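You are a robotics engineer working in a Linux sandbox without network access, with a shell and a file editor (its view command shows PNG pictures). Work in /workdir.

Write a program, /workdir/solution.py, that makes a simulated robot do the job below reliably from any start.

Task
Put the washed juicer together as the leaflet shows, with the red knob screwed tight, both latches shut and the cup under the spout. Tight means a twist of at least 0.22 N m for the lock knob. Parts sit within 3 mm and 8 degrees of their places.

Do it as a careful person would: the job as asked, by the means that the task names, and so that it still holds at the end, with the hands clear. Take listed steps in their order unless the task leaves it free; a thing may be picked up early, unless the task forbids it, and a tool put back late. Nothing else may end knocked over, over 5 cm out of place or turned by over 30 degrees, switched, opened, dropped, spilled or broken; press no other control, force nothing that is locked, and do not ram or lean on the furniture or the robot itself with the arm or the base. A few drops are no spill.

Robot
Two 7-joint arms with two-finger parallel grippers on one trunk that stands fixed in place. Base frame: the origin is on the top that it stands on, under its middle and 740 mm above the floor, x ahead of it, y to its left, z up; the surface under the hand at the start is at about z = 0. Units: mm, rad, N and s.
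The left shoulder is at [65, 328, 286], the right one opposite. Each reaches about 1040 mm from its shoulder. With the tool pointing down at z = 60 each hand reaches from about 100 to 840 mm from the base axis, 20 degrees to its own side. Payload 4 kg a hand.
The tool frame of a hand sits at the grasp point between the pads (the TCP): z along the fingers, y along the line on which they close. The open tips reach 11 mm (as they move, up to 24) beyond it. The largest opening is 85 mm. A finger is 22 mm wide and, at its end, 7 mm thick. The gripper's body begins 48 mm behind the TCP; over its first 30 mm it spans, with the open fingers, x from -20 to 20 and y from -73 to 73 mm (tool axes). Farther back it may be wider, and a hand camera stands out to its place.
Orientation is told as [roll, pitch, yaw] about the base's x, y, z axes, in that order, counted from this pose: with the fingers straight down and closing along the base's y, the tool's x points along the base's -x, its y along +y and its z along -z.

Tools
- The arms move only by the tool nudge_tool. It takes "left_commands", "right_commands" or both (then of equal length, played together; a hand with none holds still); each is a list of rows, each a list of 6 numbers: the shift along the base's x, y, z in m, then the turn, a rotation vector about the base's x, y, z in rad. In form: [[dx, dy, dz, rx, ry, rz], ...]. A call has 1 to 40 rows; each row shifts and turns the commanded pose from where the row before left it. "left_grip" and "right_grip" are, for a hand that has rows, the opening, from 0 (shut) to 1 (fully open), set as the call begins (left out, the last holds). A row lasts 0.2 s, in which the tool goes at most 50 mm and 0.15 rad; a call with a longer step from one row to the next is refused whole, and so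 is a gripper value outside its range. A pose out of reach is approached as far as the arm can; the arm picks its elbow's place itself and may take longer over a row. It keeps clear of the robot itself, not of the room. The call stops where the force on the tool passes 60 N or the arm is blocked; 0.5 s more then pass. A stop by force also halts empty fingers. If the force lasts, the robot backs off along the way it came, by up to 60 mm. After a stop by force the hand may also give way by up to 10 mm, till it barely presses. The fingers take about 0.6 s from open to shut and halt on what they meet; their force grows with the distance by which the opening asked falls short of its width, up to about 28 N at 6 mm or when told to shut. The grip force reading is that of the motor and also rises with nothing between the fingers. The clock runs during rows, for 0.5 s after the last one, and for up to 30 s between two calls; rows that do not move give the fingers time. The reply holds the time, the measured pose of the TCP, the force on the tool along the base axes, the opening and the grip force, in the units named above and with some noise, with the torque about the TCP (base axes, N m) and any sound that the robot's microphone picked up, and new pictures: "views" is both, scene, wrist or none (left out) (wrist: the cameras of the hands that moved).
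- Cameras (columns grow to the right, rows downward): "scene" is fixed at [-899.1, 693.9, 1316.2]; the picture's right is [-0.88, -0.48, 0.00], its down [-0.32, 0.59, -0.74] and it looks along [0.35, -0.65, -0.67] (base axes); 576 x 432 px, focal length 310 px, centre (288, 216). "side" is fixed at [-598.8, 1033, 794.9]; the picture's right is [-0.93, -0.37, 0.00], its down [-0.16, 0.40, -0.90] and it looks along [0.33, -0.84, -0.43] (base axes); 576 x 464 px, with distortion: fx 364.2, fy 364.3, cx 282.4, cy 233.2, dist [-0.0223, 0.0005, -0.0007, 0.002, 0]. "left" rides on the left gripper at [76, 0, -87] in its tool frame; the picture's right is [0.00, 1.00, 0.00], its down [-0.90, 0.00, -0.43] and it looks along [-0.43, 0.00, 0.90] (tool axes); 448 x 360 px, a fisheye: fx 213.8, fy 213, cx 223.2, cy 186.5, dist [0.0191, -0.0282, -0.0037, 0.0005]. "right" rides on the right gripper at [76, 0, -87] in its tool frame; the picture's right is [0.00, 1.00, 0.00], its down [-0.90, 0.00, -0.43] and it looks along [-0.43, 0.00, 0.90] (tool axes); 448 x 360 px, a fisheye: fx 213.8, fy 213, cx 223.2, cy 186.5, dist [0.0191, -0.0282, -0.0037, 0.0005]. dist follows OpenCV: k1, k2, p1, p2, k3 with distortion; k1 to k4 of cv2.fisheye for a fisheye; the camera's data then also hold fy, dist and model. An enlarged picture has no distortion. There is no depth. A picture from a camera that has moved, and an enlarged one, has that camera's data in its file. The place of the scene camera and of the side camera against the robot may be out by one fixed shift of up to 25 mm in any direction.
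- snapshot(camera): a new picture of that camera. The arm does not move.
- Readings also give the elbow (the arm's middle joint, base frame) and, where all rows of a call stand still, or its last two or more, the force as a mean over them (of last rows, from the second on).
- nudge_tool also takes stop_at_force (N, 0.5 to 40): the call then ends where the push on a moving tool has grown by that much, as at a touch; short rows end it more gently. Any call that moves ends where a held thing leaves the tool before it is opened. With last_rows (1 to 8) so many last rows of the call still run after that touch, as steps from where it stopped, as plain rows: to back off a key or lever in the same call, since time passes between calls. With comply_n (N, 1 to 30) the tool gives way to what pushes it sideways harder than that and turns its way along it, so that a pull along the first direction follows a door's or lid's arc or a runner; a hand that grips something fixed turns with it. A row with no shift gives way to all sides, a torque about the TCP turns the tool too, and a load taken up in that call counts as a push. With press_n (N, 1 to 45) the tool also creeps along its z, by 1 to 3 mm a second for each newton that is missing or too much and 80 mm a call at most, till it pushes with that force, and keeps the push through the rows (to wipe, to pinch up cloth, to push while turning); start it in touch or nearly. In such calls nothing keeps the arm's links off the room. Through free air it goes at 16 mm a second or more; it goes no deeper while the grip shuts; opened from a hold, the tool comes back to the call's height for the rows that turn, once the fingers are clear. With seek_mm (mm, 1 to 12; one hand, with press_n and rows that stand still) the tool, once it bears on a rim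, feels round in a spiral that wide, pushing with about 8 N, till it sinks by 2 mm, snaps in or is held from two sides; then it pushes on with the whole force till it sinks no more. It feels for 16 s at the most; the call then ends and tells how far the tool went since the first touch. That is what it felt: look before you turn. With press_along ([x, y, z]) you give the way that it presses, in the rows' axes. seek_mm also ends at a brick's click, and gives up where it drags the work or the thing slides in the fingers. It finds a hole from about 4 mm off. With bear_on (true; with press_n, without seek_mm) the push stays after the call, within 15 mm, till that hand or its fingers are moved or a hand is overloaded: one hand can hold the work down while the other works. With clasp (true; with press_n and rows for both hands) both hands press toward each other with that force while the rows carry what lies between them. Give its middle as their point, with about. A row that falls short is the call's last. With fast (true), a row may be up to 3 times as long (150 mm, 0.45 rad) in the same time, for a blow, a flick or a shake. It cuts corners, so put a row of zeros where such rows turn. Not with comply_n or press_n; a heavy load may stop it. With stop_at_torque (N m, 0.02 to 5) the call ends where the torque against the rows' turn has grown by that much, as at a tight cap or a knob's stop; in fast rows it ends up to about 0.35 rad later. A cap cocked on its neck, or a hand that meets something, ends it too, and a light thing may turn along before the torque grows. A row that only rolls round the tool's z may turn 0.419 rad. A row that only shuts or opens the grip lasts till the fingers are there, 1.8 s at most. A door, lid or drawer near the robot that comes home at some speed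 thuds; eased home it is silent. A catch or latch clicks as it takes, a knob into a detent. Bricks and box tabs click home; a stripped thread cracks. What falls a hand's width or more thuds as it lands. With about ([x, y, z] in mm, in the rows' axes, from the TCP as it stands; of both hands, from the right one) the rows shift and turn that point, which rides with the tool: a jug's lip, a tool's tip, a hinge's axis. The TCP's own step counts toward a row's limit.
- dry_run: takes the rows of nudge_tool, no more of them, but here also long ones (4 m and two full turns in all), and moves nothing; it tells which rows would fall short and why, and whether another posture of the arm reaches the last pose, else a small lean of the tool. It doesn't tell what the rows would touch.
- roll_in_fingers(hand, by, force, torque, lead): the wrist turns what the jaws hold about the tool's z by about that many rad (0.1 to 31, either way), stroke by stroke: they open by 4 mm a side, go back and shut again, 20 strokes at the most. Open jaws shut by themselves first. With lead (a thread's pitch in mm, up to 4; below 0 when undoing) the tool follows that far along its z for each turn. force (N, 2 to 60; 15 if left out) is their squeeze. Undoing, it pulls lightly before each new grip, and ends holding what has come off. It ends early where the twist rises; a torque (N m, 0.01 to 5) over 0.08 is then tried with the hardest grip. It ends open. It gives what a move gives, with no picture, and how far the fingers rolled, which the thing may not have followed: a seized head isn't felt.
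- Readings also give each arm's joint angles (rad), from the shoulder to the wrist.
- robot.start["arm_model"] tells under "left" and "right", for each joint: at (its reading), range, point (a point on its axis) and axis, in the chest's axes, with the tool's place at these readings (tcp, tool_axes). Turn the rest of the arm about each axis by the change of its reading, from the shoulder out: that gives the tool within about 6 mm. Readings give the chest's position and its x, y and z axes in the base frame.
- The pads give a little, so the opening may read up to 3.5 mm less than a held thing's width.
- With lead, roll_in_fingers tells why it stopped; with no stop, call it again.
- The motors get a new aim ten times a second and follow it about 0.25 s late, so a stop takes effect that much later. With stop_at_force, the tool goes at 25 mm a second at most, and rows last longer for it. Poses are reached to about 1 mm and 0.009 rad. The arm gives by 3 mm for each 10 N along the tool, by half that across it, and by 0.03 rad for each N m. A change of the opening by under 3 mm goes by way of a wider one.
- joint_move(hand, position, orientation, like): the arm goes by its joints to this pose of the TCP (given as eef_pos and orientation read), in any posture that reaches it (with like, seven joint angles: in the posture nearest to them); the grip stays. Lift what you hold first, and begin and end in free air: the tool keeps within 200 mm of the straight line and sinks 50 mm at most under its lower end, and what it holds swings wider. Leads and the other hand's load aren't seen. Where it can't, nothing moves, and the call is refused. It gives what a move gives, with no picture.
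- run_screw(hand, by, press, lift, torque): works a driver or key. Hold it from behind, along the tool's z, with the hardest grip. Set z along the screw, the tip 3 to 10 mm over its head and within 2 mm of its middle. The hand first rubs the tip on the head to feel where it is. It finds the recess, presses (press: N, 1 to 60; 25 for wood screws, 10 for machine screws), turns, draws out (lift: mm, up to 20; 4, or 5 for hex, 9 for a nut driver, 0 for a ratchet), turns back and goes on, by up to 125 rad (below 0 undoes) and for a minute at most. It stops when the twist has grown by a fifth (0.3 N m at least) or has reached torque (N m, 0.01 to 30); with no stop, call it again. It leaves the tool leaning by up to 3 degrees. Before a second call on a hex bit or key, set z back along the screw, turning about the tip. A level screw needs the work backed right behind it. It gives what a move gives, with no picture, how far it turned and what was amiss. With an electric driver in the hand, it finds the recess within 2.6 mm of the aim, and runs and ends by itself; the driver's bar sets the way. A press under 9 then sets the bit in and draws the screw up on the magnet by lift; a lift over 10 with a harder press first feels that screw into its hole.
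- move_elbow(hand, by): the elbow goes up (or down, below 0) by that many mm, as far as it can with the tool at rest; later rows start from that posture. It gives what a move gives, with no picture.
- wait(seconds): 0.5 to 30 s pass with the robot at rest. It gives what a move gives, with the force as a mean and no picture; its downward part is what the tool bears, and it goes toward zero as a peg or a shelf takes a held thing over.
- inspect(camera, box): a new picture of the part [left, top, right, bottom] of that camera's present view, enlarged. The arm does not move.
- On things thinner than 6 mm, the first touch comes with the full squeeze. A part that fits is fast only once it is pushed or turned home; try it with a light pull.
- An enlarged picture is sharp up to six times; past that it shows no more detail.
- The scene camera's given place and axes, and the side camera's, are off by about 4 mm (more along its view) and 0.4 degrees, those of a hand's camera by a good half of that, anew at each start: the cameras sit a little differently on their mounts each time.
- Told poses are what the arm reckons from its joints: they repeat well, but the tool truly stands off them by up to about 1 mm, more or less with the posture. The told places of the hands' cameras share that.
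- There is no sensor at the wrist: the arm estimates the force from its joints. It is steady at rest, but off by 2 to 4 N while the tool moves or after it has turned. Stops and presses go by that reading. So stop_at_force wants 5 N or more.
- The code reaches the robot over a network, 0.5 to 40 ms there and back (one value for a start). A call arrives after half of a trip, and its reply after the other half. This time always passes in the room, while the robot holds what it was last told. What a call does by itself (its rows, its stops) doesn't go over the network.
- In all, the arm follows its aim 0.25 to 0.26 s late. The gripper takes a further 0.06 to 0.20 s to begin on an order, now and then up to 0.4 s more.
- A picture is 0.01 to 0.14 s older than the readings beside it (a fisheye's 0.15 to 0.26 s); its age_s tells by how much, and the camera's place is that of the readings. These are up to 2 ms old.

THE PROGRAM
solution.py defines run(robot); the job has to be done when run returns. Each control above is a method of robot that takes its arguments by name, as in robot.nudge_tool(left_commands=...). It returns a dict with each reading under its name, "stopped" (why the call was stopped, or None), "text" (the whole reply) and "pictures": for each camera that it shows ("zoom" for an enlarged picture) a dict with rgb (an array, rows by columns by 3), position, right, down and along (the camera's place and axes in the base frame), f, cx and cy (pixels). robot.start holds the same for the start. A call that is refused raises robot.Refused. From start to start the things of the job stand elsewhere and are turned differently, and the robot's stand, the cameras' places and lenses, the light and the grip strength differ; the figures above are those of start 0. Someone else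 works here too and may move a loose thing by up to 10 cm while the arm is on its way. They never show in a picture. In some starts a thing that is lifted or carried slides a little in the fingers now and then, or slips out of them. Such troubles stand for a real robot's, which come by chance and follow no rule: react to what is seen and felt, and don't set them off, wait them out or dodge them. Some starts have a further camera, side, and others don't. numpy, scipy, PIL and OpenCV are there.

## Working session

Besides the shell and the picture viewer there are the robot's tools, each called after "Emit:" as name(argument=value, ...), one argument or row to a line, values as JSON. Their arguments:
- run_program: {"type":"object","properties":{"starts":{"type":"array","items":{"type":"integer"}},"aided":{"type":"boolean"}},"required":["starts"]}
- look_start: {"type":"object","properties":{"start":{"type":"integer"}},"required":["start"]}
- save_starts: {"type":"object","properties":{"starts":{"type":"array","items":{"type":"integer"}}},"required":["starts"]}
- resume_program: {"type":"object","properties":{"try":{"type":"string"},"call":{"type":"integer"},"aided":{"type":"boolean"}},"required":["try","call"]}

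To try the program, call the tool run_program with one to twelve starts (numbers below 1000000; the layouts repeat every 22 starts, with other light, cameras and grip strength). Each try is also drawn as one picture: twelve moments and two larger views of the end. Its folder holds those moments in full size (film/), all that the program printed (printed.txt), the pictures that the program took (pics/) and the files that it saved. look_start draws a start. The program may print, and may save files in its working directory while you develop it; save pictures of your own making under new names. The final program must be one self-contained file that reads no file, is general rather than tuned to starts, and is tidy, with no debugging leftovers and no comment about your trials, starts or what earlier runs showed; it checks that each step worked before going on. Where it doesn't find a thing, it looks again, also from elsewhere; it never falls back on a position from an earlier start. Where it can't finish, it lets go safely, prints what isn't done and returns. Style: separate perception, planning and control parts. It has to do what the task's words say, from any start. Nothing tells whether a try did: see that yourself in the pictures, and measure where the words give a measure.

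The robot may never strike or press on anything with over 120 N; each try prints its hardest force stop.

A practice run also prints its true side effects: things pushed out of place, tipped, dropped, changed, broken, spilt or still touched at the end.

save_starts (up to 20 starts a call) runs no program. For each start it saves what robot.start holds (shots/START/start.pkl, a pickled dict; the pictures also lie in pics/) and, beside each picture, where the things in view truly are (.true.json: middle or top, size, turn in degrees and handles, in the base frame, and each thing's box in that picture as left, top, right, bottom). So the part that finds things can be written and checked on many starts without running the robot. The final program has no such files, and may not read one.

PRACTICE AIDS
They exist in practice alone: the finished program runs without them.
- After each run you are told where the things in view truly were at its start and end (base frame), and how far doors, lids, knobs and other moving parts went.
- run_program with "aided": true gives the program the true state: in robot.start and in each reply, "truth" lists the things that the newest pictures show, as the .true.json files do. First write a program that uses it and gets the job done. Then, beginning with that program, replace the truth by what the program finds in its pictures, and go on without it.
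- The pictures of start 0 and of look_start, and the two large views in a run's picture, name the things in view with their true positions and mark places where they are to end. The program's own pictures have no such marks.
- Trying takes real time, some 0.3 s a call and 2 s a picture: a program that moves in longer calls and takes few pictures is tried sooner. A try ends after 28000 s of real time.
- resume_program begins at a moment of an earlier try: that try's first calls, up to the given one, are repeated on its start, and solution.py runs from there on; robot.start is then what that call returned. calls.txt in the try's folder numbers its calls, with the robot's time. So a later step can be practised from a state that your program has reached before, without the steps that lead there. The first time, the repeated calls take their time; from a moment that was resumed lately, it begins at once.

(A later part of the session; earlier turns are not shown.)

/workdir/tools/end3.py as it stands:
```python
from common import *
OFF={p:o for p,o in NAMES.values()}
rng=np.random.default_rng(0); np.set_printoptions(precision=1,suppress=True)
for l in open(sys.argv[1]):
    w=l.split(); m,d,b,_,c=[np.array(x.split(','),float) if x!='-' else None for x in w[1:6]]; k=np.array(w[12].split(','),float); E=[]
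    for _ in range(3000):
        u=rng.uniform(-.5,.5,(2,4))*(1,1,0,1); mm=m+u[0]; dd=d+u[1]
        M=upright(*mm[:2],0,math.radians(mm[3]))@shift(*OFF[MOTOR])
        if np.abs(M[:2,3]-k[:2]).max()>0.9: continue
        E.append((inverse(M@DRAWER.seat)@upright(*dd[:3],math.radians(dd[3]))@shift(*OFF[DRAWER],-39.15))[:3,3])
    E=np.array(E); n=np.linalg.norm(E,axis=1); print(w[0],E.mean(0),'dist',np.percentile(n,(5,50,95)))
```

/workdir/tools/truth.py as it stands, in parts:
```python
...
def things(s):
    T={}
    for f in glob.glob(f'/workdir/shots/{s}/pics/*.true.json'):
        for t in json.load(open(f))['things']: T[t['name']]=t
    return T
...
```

View /workdir/view/a.png

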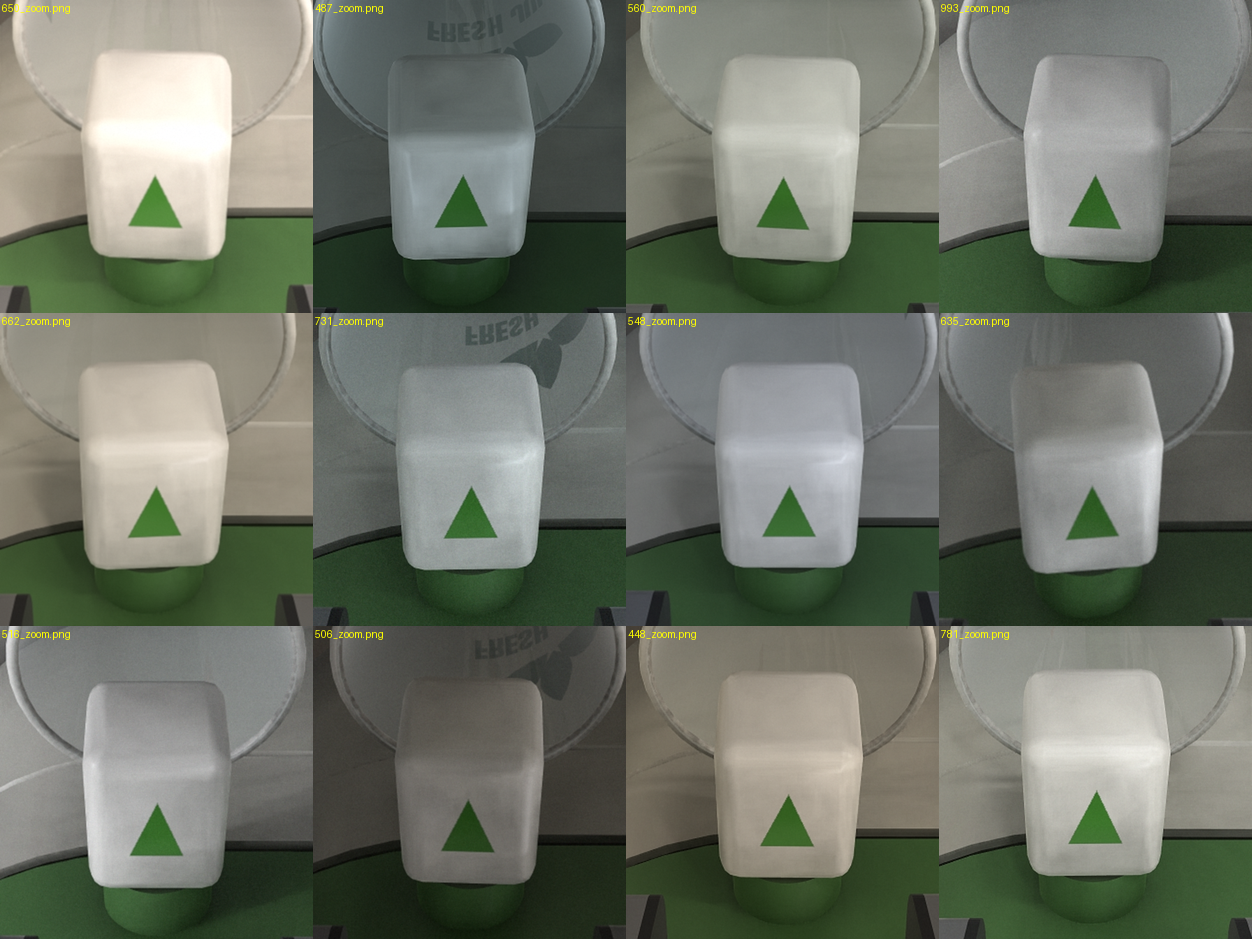

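View /workdir/runs/034_start169/film.png

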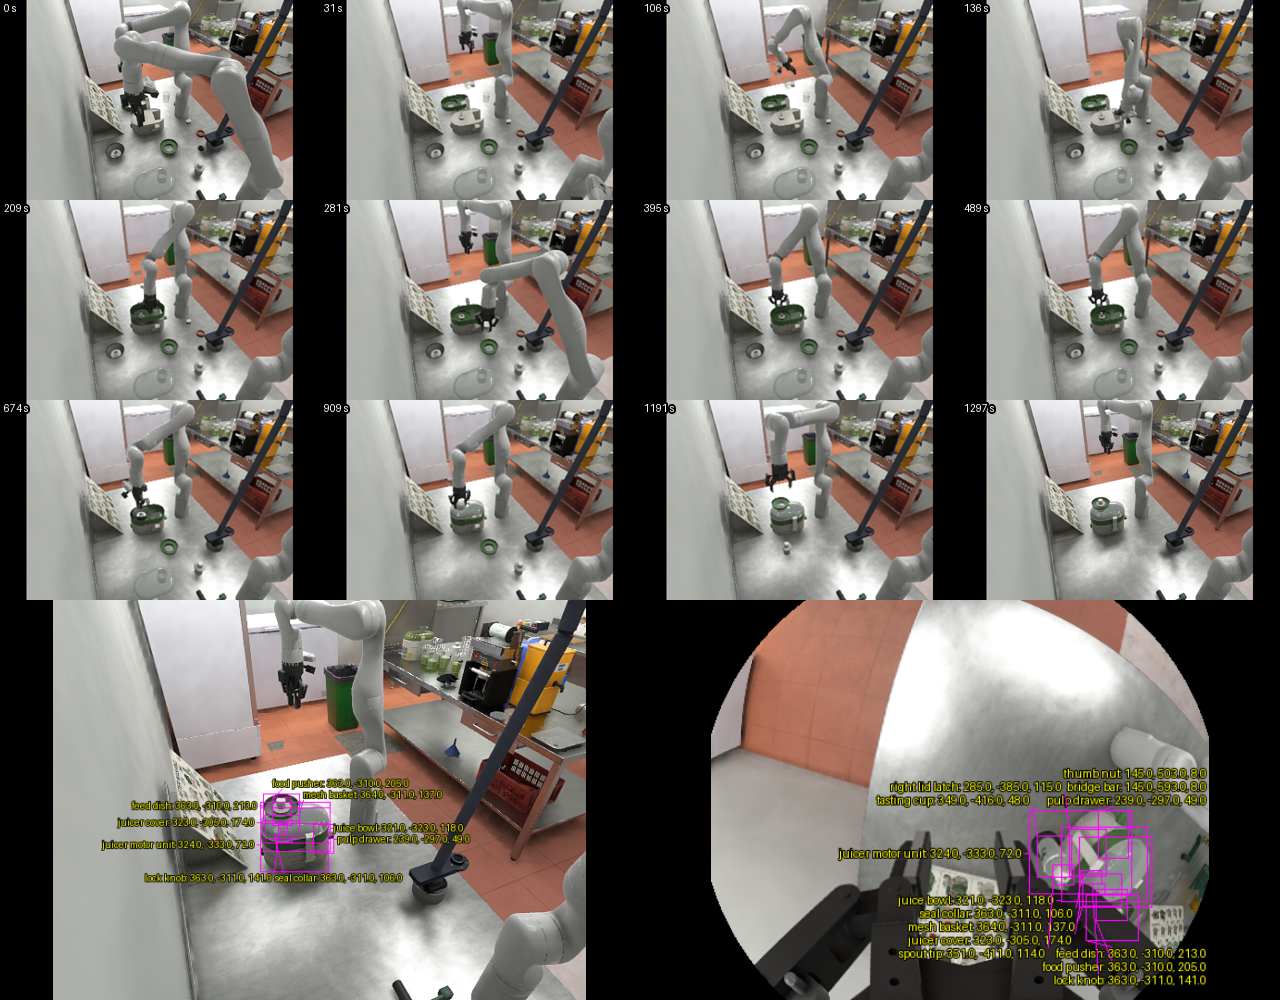

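```bash
cd /workdir/tools; export OMP_NUM_THREADS=1 OPENBLAS_NUM_THREADS=1; timeout 200 python3 end3.py /tmp/e033.txt; timeout 200 python3 end3.py /tmp/e034.txt; grep -n "DRAWER" ../src/*.py | cut -c1-200
```

```text
146 [1.4 0.5 0.1] dist [0.8 1.6 2.5]
147 [0.9 0.1 0.1] dist [0.4 1.  1.6]
148 [-0.4  0.2  0.1] dist [0.2 0.7 1.5]
149 [-0.2  0.8  0.1] dist [0.4 1.  1.6]
150 [-1.  -0.7  0.1] dist [0.7 1.4 2.1]
151 [3.  0.  0.1] dist [2.1 3.  3.9]
152 [0.8 0.7 0.2] dist [0.5 1.2 2. ]
153 [1.1 0.5 0.1] dist [0.5 1.3 2.1]
154 [0.5 0.6 0.1] dist [0.3 0.9 1.6]
155 [-0.6 -0.4  0.1] dist [0.3 0.9 1.6]
156 [-1.   0.2  0.1] dist [0.4 1.1 2. ]
157 [-0.4 -0.4  0.1] dist [0.3 0.8 1.5]
158 [2.6 0.2 0.2] dist [1.7 2.7 3.6]
159 [-1.4  0.6  0.2] dist [0.7 1.5 2.5]
160 [0.5 0.6 0.1] dist [0.4 1.  1.7]
161 [0.3 0.9 0.2] dist [0.5 1.2 1.8]
162 [-1.   0.1  0.2] dist [0.3 1.1 2. ]
163 [0.6 0.5 0.1] dist [0.4 1.  1.7]
164 [0.6 0.6 0.1] dist [0.4 1.1 1.7]
165 [-1.  -0.2  0.2] dist [0.4 1.1 1.7]
166 [0.3 0.6 0.1] dist [0.3 0.9 1.5]
167 [ 0.7 -0.7  0.1] dist [0.3 1.1 2. ]
168 [1.4 0.5 0.1] dist [0.8 1.6 2.5]
169 [2.6 0.3 0.2] dist [2.  2.7 3.3]
../src/c_models.py:233:DRAWER = Part("pulp drawer", drawer_shape(),
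../src/c_models.py:279:PARTS = (DRAWER, CUP, BOWL, TIP, COLLAR, COUPLING, BASKET, KNOB, COVER, DISH, PUSHER)
../src/e_search.py:301:    way_out = np.eye(3)[part.play.argmax()] * (-1 if part is DRAWER else 1)
../src/f_planning.py:558:    if part is DRAWER:
../src/f_planning.py:563:    if part is DRAWER:
../src/i_looking.py:7:LARGE_FIRST = ((BOWL,), (DISH, BASKET, COVER, DRAWER, COLLAR, CUP), (PUSHER, KNOB, COUPLING, TIP))
../src/j_job.py:9:DRAWER_OFFSETS = (0, 2.5, -2.5, 0)
../src/j_job.py:163:            seat = self.aim(hand, place) @ shift(DRAWER_OFFSETS[attempt] if part is DRAWER else 0)
```

```bash
cd /workdir; cat src/j_job.py
```

```text
from i_looking import *

# ======================================================================================
# Control, part 4: the job
# ======================================================================================

TRIES_PER_STEP = 12
TRIES_AT_SEAT = 4
DRAWER_OFFSETS = (0, 2.5, -2.5, 0)
TIP_ROLL_LIMITS = np.radians(np.linspace(4, 7.5, 10))
SCREWING_CALLS = 7
THREAD_PITCH = 1.25
TIGHTENING_TORQUE, LEAST_TORQUE = 0.32, 0.26


class Job:
    def __init__(self, robot):
        self.arms = Arms(robot)
        self.scene, self.lookout = self.arms.scene, Lookout(self.arms)
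        self.failed = collections.defaultdict(list)

    # ---- taking and leaving

    def take(self, part, pick):
        """Picks the part up; tells whether it stood as the plan had it."""
        scene, lookout = self.scene, self.lookout
        hand, grasp = lookout.ready(pick.hand), pick.grasp
        tool = scene.pose(part) @ grasp.tool
        self.arms.travel(hand, shift(*pick.lift) @ tool, pick.opening, [tool])
        lookout.look_round(hand, part)
        above, around = hand.tool, scene.cloud(tool[:3, 3], 300, part.name)
        for span in (14, 6):
            tool = lookout.sight(hand, part, span) @ grasp.tool
            way_in = np.array([shift(*share * pick.lift) @ tool for share in (0.4, 0.2, 0.1, 0)])
            if gap(hand.tool, tool)[1] > 0.35 or scene.clearance(way_in, pick.opening, around).min() < 0.5:
                hand.go(above, within=2.0)
                return False
            hand.go(way_in[0], within=1.2)
        self.seize(hand, part, grasp, tool)
        hand.follow([shift(*pick.lift) @ tool], 18)
        self.check_load(hand)
        return True

    def check_load(self, hand):
        if not self.lookout.sight_load(hand):
            raise Mishap(f"the {hand.load.part.name} cannot be made out in the fingers")

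    def seize(self, hand, part, grasp, tool):
        """Brings the open fingers round the part and shuts them."""
        hand.go(tool, 5, 0.8, stop_at_force=10)
        hand.clasp(grasp.width, part.squeeze)
        note("shut", hand.width, grasp.width, hand.grip_force)
        if not max(grasp.width - 5, 1.0) < hand.width < grasp.width + 3.5 or hand.grip_force < LEAST_HOLD:
            raise Mishap(f"the fingers missed the {part.name}")
        self.scene.take(part)
        hand.load = Load(part, inverse(grasp.tool), grasp)

    def let_go(self, hand, opening, far=False):
        if hand.load is not None:
            (part, held, grasp), hand.load = hand.load, None
            self.scene.put(part, hand.tool @ held)
            if part is TIP:
                hand.ease_off(grasp.width)
        hand.grip(opening)
        way = way_out(hand.tool, far)
        hand.follow(way[1:-2], 10)
        hand.follow(way[-1:], 25)

    def carry(self, hand, place):
        """Takes the load to where its way into the place begins."""
        tools = [hand.holding_at(shift(*offset) @ place.target) for offset in (*place.lead, (0, 0, 0))]
        self.arms.travel(hand, tools[0], onward=tools[1:])

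    def set_down(self, hand, place):
        part, _, grasp = hand.load
        self.carry(hand, place)
        doubt = 2 if self.lookout.sight_load(hand) else 25
        hand.follow([hand.holding_at(shift(z=8 + doubt) @ place.target)], 20)
        hand.follow([hand.holding_at(shift(z=1 - doubt) @ place.target)], 2, stop_at_force=7)
        self.let_go(hand, place.opening, not grasp.fits)
        self.scene.put(part, slid(place.target, self.scene.pose(part)))
        self.lookout.sight(hand, part, 8)

    def hand_over(self, giver, meeting):
        """Passes the load to the other hand in the air. Whatever happens, one hand ends parked and empty."""
        arms, part = self.arms, giver.load.part
        arms.travel(giver, giver.holding_at(meeting.pose))
        self.check_load(giver)
        tool = giver.tool @ giver.load.pose @ meeting.grasp.tool
        leaving, opening = arms.hold_still(giver), meeting.opening
        try:
            arms.travel(leaving, tool @ shift(z=-HAND_OVER_RUN), opening, [tool])
            leaving.go(tool @ shift(z=-35), 12, 1.0, stop_at_force=10)
            self.seize(leaving, part, meeting.grasp, tool)
            leaving, opening = giver, meeting.release
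        finally:
            leaving.load = None
            leaving.grip(opening)
            leaving.follow([leaving.tool @ shift(z=-HAND_OVER_RUN)], 15)
            arms.leave_alone(leaving)
        self.check_load(arms.busy)

    # ---- fitting

    def aim(self, hand, place):
        """Lines the load up above its seat; gives the seat."""
        part = hand.load.part
        for _ in range(3):
            self.check_load(hand)
            self.lookout.sight_seat(hand, part)
            seat = self.scene.nearest_seat(part, hand.tool @ hand.load.pose)
            above = hand.holding_at(shift(*place.lead[0]) @ seat)
            distance, angle = gap(hand.tool, above)
            note("aim", distance, angle)
            if distance < 4 and angle < 0.05:
                break
            hand.go(above, within=1.0)
        return seat

    def lead_in(self, hand, lead, seat):
        """Brings the load to just before its seat; tells whether it met nothing on the way."""
        part, tool = hand.load.part, hand.holding_at(seat)
        try:
            if len(lead) > 1:
                hand.go(shift(*lead[0]) @ tool, within=1.0)
            hand.go(shift(*lead[1] if len(lead) > 1 else UP * (part.thread + part.mouth + 4)) @ tool, 5, stop_at_force=12)
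        except Stopped:
            note("stopped on the lead", hand.tool[:3, 3] - tool[:3, 3])
            return False
        return True

    def push_in(self, hand, lead, seat, feeling):
        """Presses the load into its seat, or onto the start of its thread; tells whether it went all the way."""
        part = hand.load.part
        tool = hand.holding_at(shift(z=part.thread) @ seat)
        if len(lead) > 1:
            inward = -unit(lead[1] * (1, 1, 0))
            hand.follow([shift(*(inward * 2 + UP * lead[1, 2])) @ tool], 3, stop_at_force=10)
        else:
            inward = -UP
            hand.follow([shift(z=-2 if part.push else -0.7) @ tool], 2, stop_at_force=9)
        note("in", part, Finding(hand.tool @ hand.load.pose, 0, 0), hand.tool[:3, 3] - tool[:3, 3], hand.stopped, hand.heard)

        def short():
            return (tool[:3, 3] - hand.tool[:3, 3]) @ inward

        if feeling and short() > 2.5:
            hand.press(inward, 9, seek_mm=4)
            note("sought", hand.tool[:3, 3] - tool[:3, 3], hand.stopped, hand.heard)
        for _ in range(4 if part.push else 0):
            before = short()
            hand.press(inward, part.push)
            note("pressed", part, Finding(hand.tool @ hand.load.pose, 0, 0), hand.tool[:3, 3] - tool[:3, 3], hand.stopped, hand.heard)
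            if before - short() < 0.5 or short() < -3:
                break
        return short() < 4

    def fit_in(self, hand, place):
        """Puts the load into its seat, and takes it out for another try where it is not home."""
        part, _, grasp = hand.load
        self.carry(hand, place)
        for attempt in range(TRIES_AT_SEAT):
            seat = self.aim(hand, place) @ shift(DRAWER_OFFSETS[attempt] if part is DRAWER else 0)
            if self.lead_in(hand, place.lead, seat) and self.push_in(hand, place.lead, seat, attempt > 0):
                wrist = hand.posture[6]
                if part.thread:
                    self.screw(hand, seat)
                self.let_go(hand, place.opening)
                if self.lookout.is_home(hand, part) or (part is CUP and self.centre_cup(hand, grasp, place.opening)):
                    self.scene.assembly.append(part.name)
                    return self.arms.unwind(hand, wrist)
                self.take_again(hand, part, grasp)
                if part.thread:
                    self.unscrew(hand)
            self.pull_out(hand, place.lead, seat)
        raise Mishap(f"the {part.name} does not go in")

    def take_again(self, hand, part, grasp):
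        pose = self.scene.pose(part)
        tool = (slid(self.scene.nearest_seat(part, pose), pose) if part is TIP else pose) @ grasp.tool
        hand.go(shift(z=45) @ tool, within=1.0)
        self.seize(hand, part, grasp, tool)

    def centre_cup(self, hand, grasp, opening):
        """Shifts the cup, which nothing guides, from where it stands to its seat; tells whether it ends there."""
        for _ in range(TRIES_AT_SEAT):
            self.take_again(hand, CUP, grasp)
            tool = hand.holding_at(self.scene.nearest_seat(CUP, hand.tool @ hand.load.pose))
            hand.follow([shift(z=4) @ hand.tool], 3)
            hand.go(shift(z=4) @ tool)
            hand.follow([shift(z=-0.7) @ tool], 2, stop_at_force=9)
            self.let_go(hand, opening)
            if self.lookout.is_home(hand, CUP):
                return True
        return False

    def pull_out(self, hand, lead, seat):
        """Takes the load back along as much of the lead as it has come."""
        tool = frame(hand.holding_at(seat)[:3, 3], hand.tool[:3, :3])
        behind = [offset for offset in lead[:0:-1] if tool[2, 3] + offset[2] > hand.tool[2, 3] - 5] + [lead[0]]
        if not hand.follow([shift(*offset) @ tool for offset in behind], 8):
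            raise Mishap(f"the {hand.load.part.name} is stuck")

    def screw(self, hand, seat):
        part, hand.load = hand.load.part, None
        self.scene.put(part, seat)
        for call in range(SCREWING_CALLS):
            turned = hand.roll(31, TIGHTENING_TORQUE if call < SCREWING_CALLS - 2 else LEAST_TORQUE, THREAD_PITCH)
            note("rolled", turned, hand.stopped, hand.tool[:3, 3])
            if "twist" in hand.stopped and turned < 0.5:
                return
        raise Mishap(f"the {part.name} does not get tight")

    def unscrew(self, hand):
        load, hand.load = hand.load, None
        for _ in range(SCREWING_CALLS):
            hand.roll(-31, 2 * TIGHTENING_TORQUE, -THREAD_PITCH)
            note("unrolled", hand.stopped, hand.tool[:3, 3], hand.width)
            if hand.width < load.grasp.width + 2:
                hand.load = load
                return
        raise Mishap(f"the {load.part.name} does not come off")

    # ---- the steps

    def get_ready(self):
        for name in HANDS:
            self.arms.park(self.arms.use(name))
        self.lookout.survey()
        return True

    def assemble(self, part):
        """Takes one more move towards fitting the part; tells whether it is home."""
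        scene = self.scene
        if part in self.lookout.upset:
            self.lookout.examine(part)
            if self.has_come_home(part):
                scene.assembly.append(part.name)
                return True
        move = plan_step(scene, part, self.failed[part])
        plan = plan_clearing(scene, part) if move is None else (part, move)
        if plan is None:
            scene.clutter = scene.clutter[:0]
            self.lookout.doubt(part)
            raise Mishap(f"there is no way to handle the {part.name}")
        self.carry_out(*plan)
        return part.name in scene.assembly

    def has_come_home(self, part):
        """Whether a part that was lost sits in its seat; the spout tip is pushed home in the next step."""
        pose = self.scene.pose(part)
        if part.thread or not is_upright(pose) or gap(pose, self.scene.nearest_seat(part, pose))[0] > 15:
            return False
        return self.lookout.is_home(self.arms.busy, part) or part is TIP

    def carry_out(self, part, move):
        pick, place, home, meeting = move
        note("plan", part.name, pick.hand, pick.opening, pick.lift, pick.grasp.tool[:3, 3], pick.grasp.tool[:3, 2], pick.grasp.width, place.lead, place.opening, home)
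        try:
            if self.take(part, pick):
                if meeting is not None:
                    self.lookout.upset.add(part)
                    self.hand_over(self.arms.busy, meeting)
                (self.fit_in if home else self.set_down)(self.arms.busy, place)
        except Mishap:
            self.failed[part].append(pick.grasp)
            self.lookout.upset.add(part)
            raise

    def level_tip(self):
        """Pinches the spout tip, which can roll on the spout, till it hangs level; tells whether it does."""
        scene, lookout = self.scene, self.lookout
        if TIP.name not in scene.assembly and not self.assemble(TIP):
            return False
        pick = plan_levelling(scene)
        if pick is None:
            raise Mishap("there is no way to reach the spout tip")
        hand, tool = lookout.ready(pick.hand), scene.seats(TIP)[0] @ pick.grasp.tool
        self.arms.travel(hand, shift(*pick.lift) @ tool, pick.opening, [tool])
        for limit in TIP_ROLL_LIMITS:
            if lookout.is_home(hand, TIP) and lookout.tip_is_level(hand, limit):
                return True
            seat = scene.seats(TIP)[0]
            tool = seat @ pick.grasp.tool
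            hand.go(shift(*0.4 * pick.lift) @ tool, within=1.0)
            hand.go(tool, 5, 0.5, stop_at_force=10)
            hand.grip(0)
            hand.press(-seat[:3, 0], 9)
            note("pinched", hand.width)
            hand.ease_off(pick.grasp.width)
            hand.grip(pick.opening)
            hand.follow([shift(*share * pick.lift) @ tool for share in (0.4, 1)], 12)
        return False

    def shut_latch(self, side):
        """Pushes one latch home with the shut fingers; tells whether it took."""
        scene = self.scene
        plan = plan_latch(scene, side)
        if plan is None:
            raise Mishap("there is no way to reach the latch")
        hand, before = self.lookout.ready(plan[0]), scene.pose(MOTOR)
        self.arms.travel(hand, shift(z=60) @ before @ plan[1][0], 0, before @ plan[1][[0, -1]])
        self.lookout.sight_assembly(hand, apply(scene.pose(MOTOR), (0, 0, 180)), 70)
        tools = scene.pose(MOTOR) @ plan[1]
        hand.go(tools[0], 5, 1.0, stop_at_force=10)
        hand.follow(tools[1:], 3, stop_at_force=25)
        clicked = "click" in hand.heard
        note("latch", side, (inverse(tools[-1]) @ hand.tool)[:3, 3], hand.stopped, hand.heard)
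        hand.follow([shift(*12 * side * scene.pose(MOTOR)[:3, 0]) @ hand.tool], 6)
        hand.follow([shift(z=60) @ hand.tool], 25)
        shut = self.lookout.is_shut(hand, side) or clicked
        if shut:
            scene.put_latch(side, 0.0)
        return shut

    def steps(self):
        """The leaflet's steps, each as its name and a call that tells whether it is done."""
        steps = [(f"fit the {part.name}", functools.partial(self.assemble, part)) for part in PARTS]
        latches = [(f"shut the latch {where}", functools.partial(self.shut_latch, side))
                   for side, where in ((1, "by the spout"), (-1, "opposite the spout"))]
        level = [("level the spout tip", self.level_tip)]
        after_tip, after_cover = PARTS.index(TIP) + 1, PARTS.index(COVER) + 1
        return ([("find the parts", self.get_ready)] + steps[:after_tip] + level + steps[after_tip:after_cover] + latches
                + steps[after_cover:] + level)

    # ---- the whole

    def free_hand(self):
        """Stands what the busy hand holds on the table, or opens it and backs off."""
        hand = self.arms.busy
        if hand.load is not None:
            part, held, grasp = hand.load
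            place = plan_set_down(self.scene, hand.name, hand.tool[:3, 3], part, grasp._replace(tool=inverse(held)))
            if place is not None:
                return self.set_down(hand, place)
            hand.follow([shift(z=-hand.tool[2, 3]) @ hand.tool], 5, stop_at_force=7)
        self.let_go(hand, hand.width + 10)

    def achieve(self, step):
        """Tries a step till it is done, and takes stock after each mishap."""
        trouble = None
        for _ in range(TRIES_PER_STEP):
            try:
                if trouble is not None:
                    self.free_hand()
                    self.lookout.survey(trouble)
                    trouble = None
                if step():
                    return
            except Mishap as mishap:
                note("MISHAP", mishap)
                print(f"Trying again: {mishap}.")
                trouble = self.arms.busy.tool[:3, 3]
        raise Lost("too many tries failed")

    def work(self):
        steps = self.steps()
        try:
            while steps:
                self.achieve(steps[0][1])
                del steps[0]
        except Lost as reason:
            note("GIVING UP", reason)
            print(f"Giving up, {reason}. Not done: {'; '.join(name for name, _ in steps)}.")
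        self.withdraw()

    def withdraw(self):
        """Leaves the hands empty and clear of the work."""
        hand = self.arms.busy
        try:
            if hand.load is not None:
                self.free_hand()
            self.arms.park(hand)
        except Mishap as mishap:
            print(f"The {hand.name} hand could not withdraw: {mishap}.")


def run(robot):
    Job(robot).work()
```

```bash
cd /workdir; sed -n 1,75p runs/034_start169/calls.txt | cut -c1-230
```

```text
1 4.1 s joint_move
2 6.8 s joint_move
3 11.2 s joint_move
4 14.8 s joint_move
5 15.5 s nudge_tool
6 15.5 s inspect
7 15.5 s inspect
8 17.7 s joint_move
9 18.4 s nudge_tool
10 18.5 s inspect
11 18.5 s inspect
12 21.8 s joint_move
13 22.5 s nudge_tool
14 22.5 s inspect
15 22.6 s inspect
16 24.9 s joint_move
17 25.6 s nudge_tool
18 25.6 s inspect
19 25.6 s inspect
20 30.6 s joint_move
21 32.8 s joint_move
22 37.2 s joint_move
23 38.0 s nudge_tool
24 38.0 s inspect
25 38.0 s inspect
26 41.3 s joint_move
27 42.0 s nudge_tool
28 42.0 s inspect
29 42.0 s inspect
30 44.4 s joint_move
31 45.1 s nudge_tool
32 45.1 s inspect
33 45.1 s inspect
34 46.8 s joint_move
35 47.5 s nudge_tool
36 47.5 s inspect
37 47.6 s inspect
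38 82.6 s joint_move
39 84.0 s joint_move
40 84.8 s nudge_tool
41 84.8 s inspect
42 84.8 s inspect
43 91.7 s joint_move
44 92.4 s nudge_tool
45 92.4 s inspect
46 92.4 s inspect
47 99.3 s joint_move
48 100.0 s nudge_tool
49 100.0 s inspect
50 100.0 s inspect
51 105.5 s joint_move
52 106.6 s nudge_tool
53 106.7 s inspect
54 108.2 s nudge_tool
55 108.2 s inspect
56 110.7 s nudge_tool
57 111.8 s nudge_tool
58 113.7 s nudge_tool
59 113.7 s inspect
60 120.2 s joint_move
61 122.3 s joint_move
62 122.4 s inspect
63 122.9 s inspect
64 122.9 s inspect
65 124.3 s nudge_tool
66 129.0 s nudge_tool
67 129.7 s nudge_tool
68 130.4 s nudge_tool
69 136.4 s nudge_tool
70 137.9 s nudge_tool
71 139.2 s nudge_tool
72 140.6 s nudge_tool
73 141.7 s nudge_tool
74 141.7 s inspect
75 141.7 s inspect
```

```bash
cd /workdir; grep -n "def is_home" -A42 src/i_looking.py; sed -n 285,335p src/e_search.py; sed -n 228,240p src/c_models.py; grep -n "def drawer_shape" -A22 src/*.py | cut -c1-220
```

```text
274:    def is_home(self, hand, part):
275-        """Measures a part that was let go at its seat, and tells whether it sits there."""
276-        scene = self.scene
277-        for margin in (10, 30):
278-            views = self.sight_assembly(hand, apply(scene.pose(part), part.box), margin)
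279-            seat = scene.nearest_seat(part, scene.pose(part))
280-            found = locate_seated(views, part, seat, scene.solids(seat[:3, 3], [part.name]))
281-            distance, angle = gap(seat @ shift(*part.middle), found.pose @ shift(*part.middle))
282-            note("check", part, found, (inverse(seat) @ found.pose @ shift(*part.middle))[:3, 3] - part.middle, distance, angle)
283-            if found.score > FAINT:
284-                home = distance < part.within[0] and angle < part.within[1]
285-                scene.put(part, seat if home else found.pose)
286-                return home
287-        scene.take(part)
288-        raise Mishap(f"the {part.name} is not at its seat")
289-
290-    def tip_is_level(self, hand, limit):
291-        """Whether the spout tip is pushed on and stays within `limit` of level; it may be swinging, so it is watched."""
292-        seat = self.scene.seats(TIP)[0]
293-        others, rolls = self.scene.solids(seat[:3, 3], [TIP.name]), []
294-        for pause in (0.5, 0.56, 0.62, 0.53, 0.68, 0.59):
295-            hand.wait(pause)
296-            found = locate_hanging(self.look(hand, apply(seat, TIP.box), 8), seat, others)
297-            off = inverse(seat) @ found.pose
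298-            rolls.append(rotvec(off[:3, :3])[0])
299-            note("roll", TIP, found, off[:3, 3], math.degrees(rolls[-1]))
300-            if np.abs(rolls).max() + np.ptp(rolls) / 2 > limit or off[0, 3] > 28 * limit:
301-                return False
302-        return True
303-
304-    def is_shut(self, hand, side):
305-        """Whether the picture bears out that latch better shut than ajar."""
306-        scene = self.scene
307-        motor = scene.pose(MOTOR)
308-        view, others = self.look(hand, apply(motor, (100 * side, -68, 135)), 60), scene.solids(motor[:3, 3], [f"latch {side}"])
309-        angles = np.linspace(0, LATCH_OPEN, 16)
310-        poses = [fit([view], LATCH, motor @ latch_pose(side, a), (0.6, 0.6, 0.4, 0, 0.01, 0), others, (4, 2)) for a in angles]
311-        scores = [agreement([view], LATCH, pose, others)[0] for pose in poses]
312-        note("latch scores", np.round(scores, 2))
313-        scene.put_latch(side, angles[np.argmax(scores)])
314-        return np.argmax(scores) <= 1
    best = Finding(seat, 0.0, 0)
    for short, roll in itertools.product((0, 7, 14), (0, -0.12, 0.12)):
        if best.score < CERTAIN:
            about = seat @ shift(*TIP.middle + (short, 0, 0)) @ turn(x=roll)
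            found = locate([view], TIP.shape, about @ shift(*-TIP.middle), 3, 0, HANGING, others, about, CERTAIN)
            best = found if found.score > best.score + 0.04 else best
    return best


def locate_seated(views, part, seat, others):
    """The best fit of a part at its seat, or short of it on the way in; the last view is the closest."""
    if part is CUP:
        return locate_resting(views[-1], part, seat, 6, others)
    if part is TIP:
        return locate_hanging(views[-1], seat, others)
    loose = (*part.play, 0.03, 0.03, 0.04 if part.period else 0)
    way_out = np.eye(3)[part.play.argmax()] * (-1 if part is DRAWER else 1)
    best = Finding(seat, 0.0, 0)
    for short in (0, 4, 8, 13, 19):
        if best.score < CERTAIN:
            pose = fit(views, part.shape, seat @ shift(*short * way_out), loose, others, (7, 4, 2.5, 1.5))
            found = Finding(pose, *agreement(views, part.shape, pose, others))
            best = found if found.score > best.score + 0.04 else best
    return best
HEX = math.pi / 3
X, Y = np.eye(3)[:2]
FLIP = turn(y=math.pi)
ARROW = Shape.prism([(-5, -4.75), (7.9, 0), (-5, 4.75)], 24, 25.21).showing(lambda x, y, z: z > 25)
MOTOR = Part("motor unit", motor_shape())
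DRAWER = Part("pulp drawer", drawer_shape(),
              pinches((0, -51, 48), (1, 0, 0), 24, 7, 20, leans=np.radians([20, 30, 42, 55]))
              + pinches((0, -30.7, 68), (0, 1, 0), 2.5, 10, 57.5, cost=0.2)
              + across(70, 64, 12, 58, angles=[math.pi / 2], cost=0.2)
              + [g for side in (1, -1) for g in pinches((38.5 * side, 0, 68), (1, 0, 0), 2.5, 12, 50, cost=0.4)],
              MOTOR, (0, -112.6, 9.7), hover=100, play=(1.5, 5, 0.5), push=8, tint=GREEN,
              twins=[turn(y=k * math.pi / 2) for k in (1, 2, 3)],
              waists=[((x, 0, 14), Y, 64, 10) for x in (-26, 0, 26)] + [((0, 18, z), X, 79.6, 10) for z in (20, 58)]
src/c_models.py:199:def drawer_shape():
src/c_models.py-200-    outer, inner = rounded(39.45, 31.7, 4.6), rounded(36.95, 29.2, 2.1)
src/c_models.py-201-    return (Shape.loft([ring(outer, 1.9), ring(outer, 78.3), ring(inner, 78.3), ring(inner, 3)], clear=True)
src/c_models.py-202-            + Shape.prism(inner, 0, 1.9, clear=True).plain() + Shape.pebble((0, -44.2, 48.4), (23.3, 26.4, 15.8), 2.5))
src/c_models.py-203-
src/c_models.py-204-
src/c_models.py-205-def coupling_shape():
src/c_models.py-206-    flange, outer, top, hole = stadium(19.6), *(hexagon(flats, SIDES) for flats in (24.2, 21.6, 13))
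src/c_models.py-207-    return Shape.loft([ring(flange, 0), ring(flange, 4), ring(outer, 4), ring(outer, 14.5), ring(top, 16),
src/c_models.py-208-                       ring(hole, 16), ring(hole, 0)], hollow=True)
src/c_models.py-209-
src/c_models.py-210-
src/c_models.py-211-def basket_shape():
src/c_models.py-212-    profile = [(31.5, 0), (31.5, 2), (51.4, 34), (54.4, 34), (54.4, 38), (50.4, 38), (50.4, 34), (30, 3), (18.1, 3), (18.1, 12)]
src/c_models.py-213-    hole = hexagon(25.5, SIDES)
src/c_models.py-214-    return Shape.loft([ring(stadium(r), z) for r, z in profile] + [ring(hole, 12), ring(hole, 0)], hollow=True)
src/c_models.py-215-
src/c_models.py-216-
src/c_models.py-217-def tip_shape():
src/c_models.py-218-    outlet, bore = (Shape.lathe([(radius, -0.01), (radius, 1)]).showing(lambda x, y, z: z < 0) for radius in (4.9, 8.35))
src/c_models.py-219-    return (Shape.pebble((0, 0, 12.6), (33, 25, 25.2), 4.3) + ARROW + outlet.moved(shift(7.9))
src/c_models.py-220-            + bore.moved(shift(-16.5, 0, 12.6) @ turn(y=math.pi / 2)))
src/c_models.py-221-
```

```bash
cd /workdir; python3 - <<'EOF'
import sys; sys.path.insert(0,'tools')
import truth as tr
T=tr.things(15); print(T['pulp drawer']); print(T['juicer motor unit'])
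EOF
cat tools/hooks.py; cat tools/build.py; grep -n "def motor_shape" -A28 src/c_models.py | cut -c1-220; sed -n 240,280p src/c_models.py | cut -c1-200
```

```text
{'name': 'pulp drawer', 'centre': [145.0, -742.0, 39.0], 'size': [80.0, 90.0, 78.0], 'yaw': -163.0, 'tilt': 0, 'foot_top_z': [0.0, 78.0], 'handles': [[134.0, -710.0, 48.0]], 'box': [8, 60, 15, 74]}
{'name': 'juicer motor unit', 'centre': [323.0, -334.0, 72.0], 'size': [230.0, 231.0, 144.0], 'yaw': -97.0, 'tilt': 0, 'foot_top_z': [0.0, 144.0], 'box': [37, 11, 144, 138]}
# ---- dev hooks
import sys, time, pickle, json, glob, traceback, re, resource
cv2.setNumThreads(1)
np.set_printoptions(precision=2, suppress=True, linewidth=200)
NAMES={'juicer motor unit':(MOTOR,(-28,36.5)),'juice bowl':(BOWL,(-18,40)),'pulp drawer':(DRAWER,(0,13)),'tasting cup':(CUP,(0,0)),'lock knob':(KNOB,(0,0)),'drive coupling':(COUPLING,(0,0)),'mesh basket':(BASKET,(0,0)),'food pusher':(PUSHER,(0,0)),'seal collar':(COLLAR,(0,0)),'feed dish':(DISH,(0,0)),'spout tip':(TIP,(0,0)),'juicer cover':(COVER,(0,40))}
TRUE_NAME={p.name:(n,o) for n,(p,o) in NAMES.items()}
class DEV: truth={}; log=None; calls=0; clock=0; n=0; job=None
class Proxy:
    def __init__(s,r):
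        s._r=r; s.start=dict(r.start); s.Refused=r.Refused; s._see(r.start)
        if 'left' not in (s.start.get('pictures') or {}) or 'right' not in s.start['pictures']:
            s.start['pictures']={h:r.snapshot(camera=h)['pictures'][h] for h in HANDS}
            old=pickle.load(open(f'/workdir/shots/{start_number()%22}/start.pkl','rb'))
            for k in old:
                if k not in s.start: s.start[k]=old[k]; print('lacks',k)
    def _see(s,r):
        for t in r.get('truth',[]): DEV.truth[t['name']]=dict(t,call=DEV.calls)
        DEV.clock=r.get('clock',DEV.clock)
    def __getattr__(s,n):
        def f(**k):
            a={x:(f'{len(v)}rows sum{np.round(np.sum(v,0)*[1e3,1e3,1e3,1,1,1],2).tolist()}' if x.endswith('commands') else np.round(v,2).tolist() if not isinstance(v,str) else v) for x,v in k.items()}
            try: r=getattr(s._r,n)(**k)
            except s.Refused as e:
                DEV.calls+=1; DEV.log.write(f'      . {DEV.calls} {n} {a} REFUSED {e}\n'); raise
            DEV.calls+=1; s._see(r)
            h=k.get('hand') or ('left' if 'left_commands' in k else 'right')
            extra={x:v for x,v in r.items() if x not in('text','pictures','truth','clock') and not x.startswith(('left_','right_','chest')) and v is not None}
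            rd='' if h+'_eef_pos' not in r else f"p{np.array(r[h+'_eef_pos'])} F{np.array(r[h+'_contact_force'])} T{np.array(r[h+'_ft_torque'])} w{r[h+'_width']}/{r[h+'_grip_force']} q{np.array(r[h+'_joint angles'])}"
            if n=='inspect': extra=''
            DEV.log.write(f'      . {DEV.calls} t{DEV.clock} {n} {a} {rd} {extra}\n'); DEV.log.flush()
            return r
        return f
def true_err(part,pose):
    n,off=TRUE_NAME.get(part.name,(0,0)); t=DEV.truth.get(n)
    if t is None: return ''
    c=apply(pose,(-off[0],-off[1],t['size'][2]/2)); y=wrap(yaw_of(pose)-math.radians(t['yaw']),part.period) if part.period else 0
    return f"err{c-t['centre']} yaw{math.degrees(y):.1f} tilt{math.degrees(tilt_of(pose)):.1f}/{t['tilt']} age{DEV.calls-t['call']}"
def note(*w):
    if w[0]=='revisit' and not w[2].points: return
    out=[]; part=None
    for x in w:
        if isinstance(x,Part): part=x; out.append(x.name)
        elif isinstance(x,Finding) and x.pose is None: out.append('-')
        elif isinstance(x,Finding): out.append(f"#{DEV.n} at{x.pose[:3,3]} s{x.score:.2f} n{x.points} {true_err(part,x.pose) if part else ''}")
        elif isinstance(x,float): out.append(f'{x:.3f}')
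        else: out.append(str(x).replace('\n',' '))
    DEV.log.write(f'[{DEV.calls} t{DEV.clock:.0f} c{time.process_time():.0f}] '+' '.join(out)+'\n'); DEV.log.flush()
def overlay(v,shape,pose,others):
    im=v.rgb.copy(); t=Trace(v,shape,pose,others)
    if len(t):
        for p,s in zip(t.drawn(pose)[1],t.support(pose)): im[int(round(p[1])),int(round(p[0]))]=(0,255,255) if s>.5 else (255,0,255)
    return im
def pack(v): return dict(png=cv2.imencode('.png',v.rgb)[1],f=v.f,cx=v.centre[0],cy=v.centre[1],told=v.told,mount=v.mount.copy(),blockers=v.blockers.astype(np.float32))
_locate=locate
def locate(views,shape,pose,span,swing,loose,others=None,about=None,enough=SURE):
    r=_locate(views,shape,pose,span,swing,loose,others,about,enough)
    if sys._getframe(2).f_code.co_name in('<listcomp>','recognise','weighed') or sys._getframe(1).f_code.co_name=='locate_held': return r
    return keep(r,views,shape,pose,others,span,swing,loose,about)
_held=locate_held
def locate_held(view,part,pose,tool): return keep(_held(view,part,pose,tool),[view],part.shape,pose,None,about=tool)
_seated=locate_seated
def locate_seated(views,part,seat,others): return keep(_seated(views,part,seat,others),views,part.shape,seat,others)
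_scrutinise=scrutinise
def scrutinise(views,part,pose,others):
    r=keep(_scrutinise(views,part,pose,others),views,part.shape,pose,others); return r
_scan=Lookout.scan
def scan(self,st):
    V=_scan(self,st); pickle.dump(dict(views=[pack(v) for v in V],truth=DEV.truth,things={n:p for n,(s,p) in self.scene.things.items()},assembly=self.scene.assembly),open(f'scan{DEV.calls:04d}.pkl','wb')); return V
Lookout.scan=scan
def keep(r,views,shape,pose,others,span=0,swing=0,loose=None,about=None):
    DEV.n+=1
    os.makedirs('fits',exist_ok=True)
    name=[p.name for p in PARTS+(MOTOR,) if p.shape is shape]
    pickle.dump(dict(views=[pack(v) for v in views],shape=name[0] if name else vars(shape),pose=pose,span=span,swing=swing,loose=loose,others=None if others is None else others.astype(np.float32),about=about,result=tuple(r),truth=DEV.truth,
        caller=sys._getframe(1).f_code.co_name,things={n:p for n,(s,p) in DEV.job.scene.things.items()},tools={n:(h.tool,h.width) for n,h in DEV.job.arms.hands.items()}),open(f'fits/{DEV.n:03d}.pkl','wb'))
    for k,v in enumerate(views): cv2.imwrite(f'fits/{DEV.n:03d}{"abcdefgh"[k%8]}.png',overlay(v,shape,r.pose,others)[...,::-1])
    return r
def tpose(t,off=(0,0)): return upright(*t['centre'][:2],0,math.radians(t['yaw']))@shift(*off)
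def saved_truth(s):
    T={}
    for f in glob.glob(f'/workdir/shots/{s}/pics/*.true.json'):
        for t in json.load(open(f))['things']: T[t['name']]=t
    return T
def start_number(): return int(os.getcwd().split('start')[-1].split('_')[0])
def report():
    T=DEV.truth
    if 'juicer motor unit' not in T: return
    DEV.log.write('TRUTH '+json.dumps(T)+'\n')
def dev_run(robot,body):
    DEV.log=open('log.txt','w'); robot=Proxy(robot); t0=time.time()
    try:
        DEV.job=job=Job(robot); body(job)
    except Exception as e:
        DEV.log.write(traceback.format_exc()); print('EXC',repr(e)[:150])
    try: report()
    except Exception as e: print('report',repr(e))
    print(f'clock {DEV.clock:.0f} real {time.time()-t0:.0f} cpu {time.process_time():.0f} mem {resource.getrusage(0).ru_maxrss>>10}')
"""python3 tools/build.py [hook file]  -> solution.py"""
import sys,glob,re
out=[]
for f in sorted(glob.glob('/workdir/src/[a-z]_*.py')):
    s=re.sub(r'^from [a-z]_\w+ import \*\n','',open(f).read(),flags=re.M).strip('\n'); out.append(s)
s='\n\n\n'.join(out)+'\n'
if len(sys.argv)>1:
    s="import os\nos.environ['OMP_NUM_THREADS']=os.environ['OPENBLAS_NUM_THREADS']='1'\n"+s
    for h in sys.argv[1:]: s+='\n\n'+open(f'/workdir/tools/{h}.py').read()
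else:
    s=re.sub(r'^def note\(.*\n    pass\n\n\n','',s,flags=re.M)
    s=re.sub(r'^ *note\(.*\n','',s,flags=re.M)
open('/workdir/solution.py','w').write(s); compile(s,'solution.py','exec'); print(len(s.splitlines()),'lines')
160:def motor_shape():
161-    def wall(radius):
162-        corner = polar(radius, np.linspace(-math.acos(42 / radius), 0, 9))[:, :2] - (0, 80)
163-        return np.vstack([corner, stadium(radius, 80)[:SIDES // 2 + 1], corner[::-1] * (-1, 1)])
164-
165-    deck = Shape.prism(np.vstack([wall(69.5), [(-42, -80), (42, -80)]]), 9, 95).showing(
166-        lambda x, y, z: (np.abs(x) < 42.1) & (y < -79))
167-    shaft = Shape.loft([ring(hexagon(12), 112), ring(hexagon(12), 128.4), ring(hexagon(9.6), 130)])
168-    return (deck + Shape.prism(np.vstack([wall(72), wall(69.5)[::-1]]), 5, 100).showing(lambda x, y, z: z > 6)
169-            + Shape.lathe([(72, 5), (72, 9)], 80).showing(lambda x, y, z: (z < 6) | ((np.abs(x) < 42) & (y < 0)))
170-            + Shape.lathe([(20, 94), (20, 112.7), (18, 114.7)]) + shaft + Shape.lathe([(3.9, 125), (3.9, 143), (2.9, 144)])
171-            + Shape.lathe([(36, 0), (36, 11), (33, 11), (33, 8)]).moved(shift(COASTER))
172-            + Shape.box((-88, 88), (-87, -49), (43, 57)).plain() + Shape.box((-14, 14), (60, 79), (28, 52)).plain())
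173-
174-
175-def bowl_shape():
176-    wall = Shape.lathe([(68, 0), (68, 8), (72, 8), (72, 45), (69.8, 45), (69.8, 6.3), (65, 6.3), (65, 0)], 80, hollow=True)
177-    well = Shape.lathe([(58.7, 0), (58.7, 20.5), (56, 20.5), (56, 3), (20.9, 3), (20.9, 0)], hollow=True)
178-    spout = Shape.lathe([(11, 71), (11, 84.5), (8, 84.5), (8, 107), (7, 108)]).moved(shift(z=20) @ turn(y=math.pi / 2))
179-    return (wall.showing(lambda x, y, z: (z > 7) | (np.hypot(x, y - np.clip(y, -80, 0)) > 66))
180-            + well.showing(lambda x, y, z: (z > 2) | (np.hypot(x, y) < 30))
181-            + Shape.box((-30, 30), (-131.8, -85), (2.9, 3)).showing(lambda x, y, z: z > 2.95)
182-            + spout.showing(lambda x, y, z: x > 72) + Shape.lathe([(66, 0.5), (66, 1.5)], 80).plain())
183-
184-
185-def cover_shape():
186-    dome = [(54.5 + 17.5 * math.cos(a), 15 + 24.5 * math.sin(a)) for a in np.linspace(0, 1.5, 7)]
187-    chute = Shape.lathe([(29.1, 32), (29.1, 64), (26.5, 64), (26.5, 80), (23.4, 80), (23.4, 32)], hollow=True, clear=True)
188-    lug = Shape.box((69.3, 80), (-80, -56), (6, 15.5))
              waists=[((x, 0, 14), Y, 64, 10) for x in (-26, 0, 26)] + [((0, 18, z), X, 79.6, 10) for z in (20, 58)]
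              + [((0, -50, 48), X, 24, 8)] + [((x, 24, 39.2), UP, 78.3, 9) for x in (32, -32)])
CUP = Part("cup", cup_shape(), across(72, 55.4, 12, 50), MOTOR, (COASTER, 0, 8), period=0, hover=110, mouth=6,
           within=(1.8, 0.1), push=0, squeeze=2.8, waists=waist(30, 49.5, 9) + waist(14, 47.5, 9), tint=None)
BOWL = Part("bowl", bowl_shape(),
            pinches((0, -57.3, 13), (0, 1, 0), 3, 9, 5) + pinches((-70.9, -40, 33), (1, 0, 0), 2.5, 14, 12, 13, cost=1.5),
            MOTOR, (0, 0, 95), hover=65, mouth=21, waists=[((0, -51.4, 1.5), Y, 67, 8)], tint=GREEN)
TIP = Part("spout tip", tip_shape(),
           pinches((0, 0, 12.6), (0, 1, 0), 25, 9, 3) + pinches((0, 0, 12.6), (1, 0, 0), 33, 9, 3, cost=0.2)
           + makeshift(across(12.6, 37.8, 9, 3, angles=np.radians([34, -34, 46, -46]), cost=3))
           + makeshift(g for x in (6.5, -6.5) for g in pinches((x, 0, 12.6), Y, 25, 9, 3, cost=1.5)),
           BOWL, (101, 0, 7.5), hover=60, mouth=24, within=(3.2, 0.2), badge=ARROW, dents=[((7.9, 0, 0), True)],
           waists=[((0, 0, 12.6), closing, width, 4) for closing, width in ((X, 33), (Y, 25), (UP, 25.2))]
           + [((x, 0, 12.6), closing, 25.1, 4) for x in (11.5, -11.5) for closing in (Y, UP)],
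           twins=[turn(z=end) @ turn(x=k * math.pi / 2) for end in (math.pi, 0) for k in range(4) if end or k])
COLLAR = Part("seal collar", Shape.lathe([(28, 0), (28, 9), (25.1, 15), (20.7, 15), (20.7, 1.5), (22.2, 0)], hollow=True),
              across(6, 56, 5, 1.8), MOTOR, (0, 0, 98), period=0, hover=62, mouth=18, waists=waist(4, 56, 4),
              twins=[FLIP], tint=ORANGE)
COUPLING = Part("coupling", coupling_shape(), across(10, 24.2, 5, 5.5, angles=np.arange(3) * HEX),
                MOTOR, (0, 0, 114), period=HEX, hover=45, mouth=16, waists=waist(2, 39.2, 4))
BASKET = Part("basket", basket_shape(), across(8, 36.2, 4, 4.5, spare=5.5, leans=LEANS[:5], cost=-2)
              + makeshift(g for a in ALL_ROUND for g in pinches(polar(50.5, a, 32), polar(1, a, -0.66), 5, 16, 8, cost=4,
                                                                along=-polar(0.66, a, 1), leans=LEANS[:5])),
              COUPLING, (0, 0, 4), period=HEX, hover=42, mouth=13, push=0, waists=waist(1, 63, 1.5),
              key=lambda x, y, z: np.hypot(x, y) < 16)
KNOB = Part("lock knob", knob_shape(),
            across(13, 28, 9, 3, leans=LEANS[:1]) + makeshift(across(13, 28, 9, 3, leans=LEANS[1:])),
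            MOTOR, (0, 0, 130), period=0, hover=42, mouth=7, thread=7.5, push=5, waists=waist(8, 28, 5), twins=[FLIP],
            tint=RED, dents=[((0, 0, 0), True), ((0, 0, 22), False)])
COVER = Part("cover", cover_shape(), across(54, 58.2, 9, 43, angles=np.radians([75, 90, 105])),
             BOWL, (0, 0, 39), hover=42, mouth=8, tint=None)
DISH = Part("feed dish", Shape.lathe([(30.6, 0), (30.6, 11), (52, 14.4), (55.1, 30), (52.5, 30), (49.8, 18),
                                      (27.3, 15.4), (27.3, 0)], hollow=True),
            [g for a in ALL_ROUND for g in pinches(polar(52.7, a, 25), polar(1, a, -0.2), 2.6, 6, 19.5,
                                                   along=-polar(0.2, a, 1), leans=LEANS[:7])],
            COVER, (0, 0, 64), period=0, hover=34, mouth=17, push=0, waists=waist(5, 61.2, 4), tint=GREEN)
PUSHER = Part("pusher", Shape.lathe([(19.5, 0), (22.1, 3), (22.1, 52), (28.9, 52), (28.9, 56.8), (14, 56.8), (14, 83), (11, 86)]),
              across(71, 28, 10, 59), COVER, (0, 0, 28), period=0, hover=85, mouth=56, push=8,
              waists=waist(32, 44.2, 8) + waist(14, 44.2, 8))
PARTS = (DRAWER, CUP, BOWL, TIP, COLLAR, COUPLING, BASKET, KNOB, COVER, DISH, PUSHER)
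LEAFLET = Part("leaflet", Shape.prism([(-96.5, 0), (96.5, 0), (96.5, 265)], -210, 210)
```

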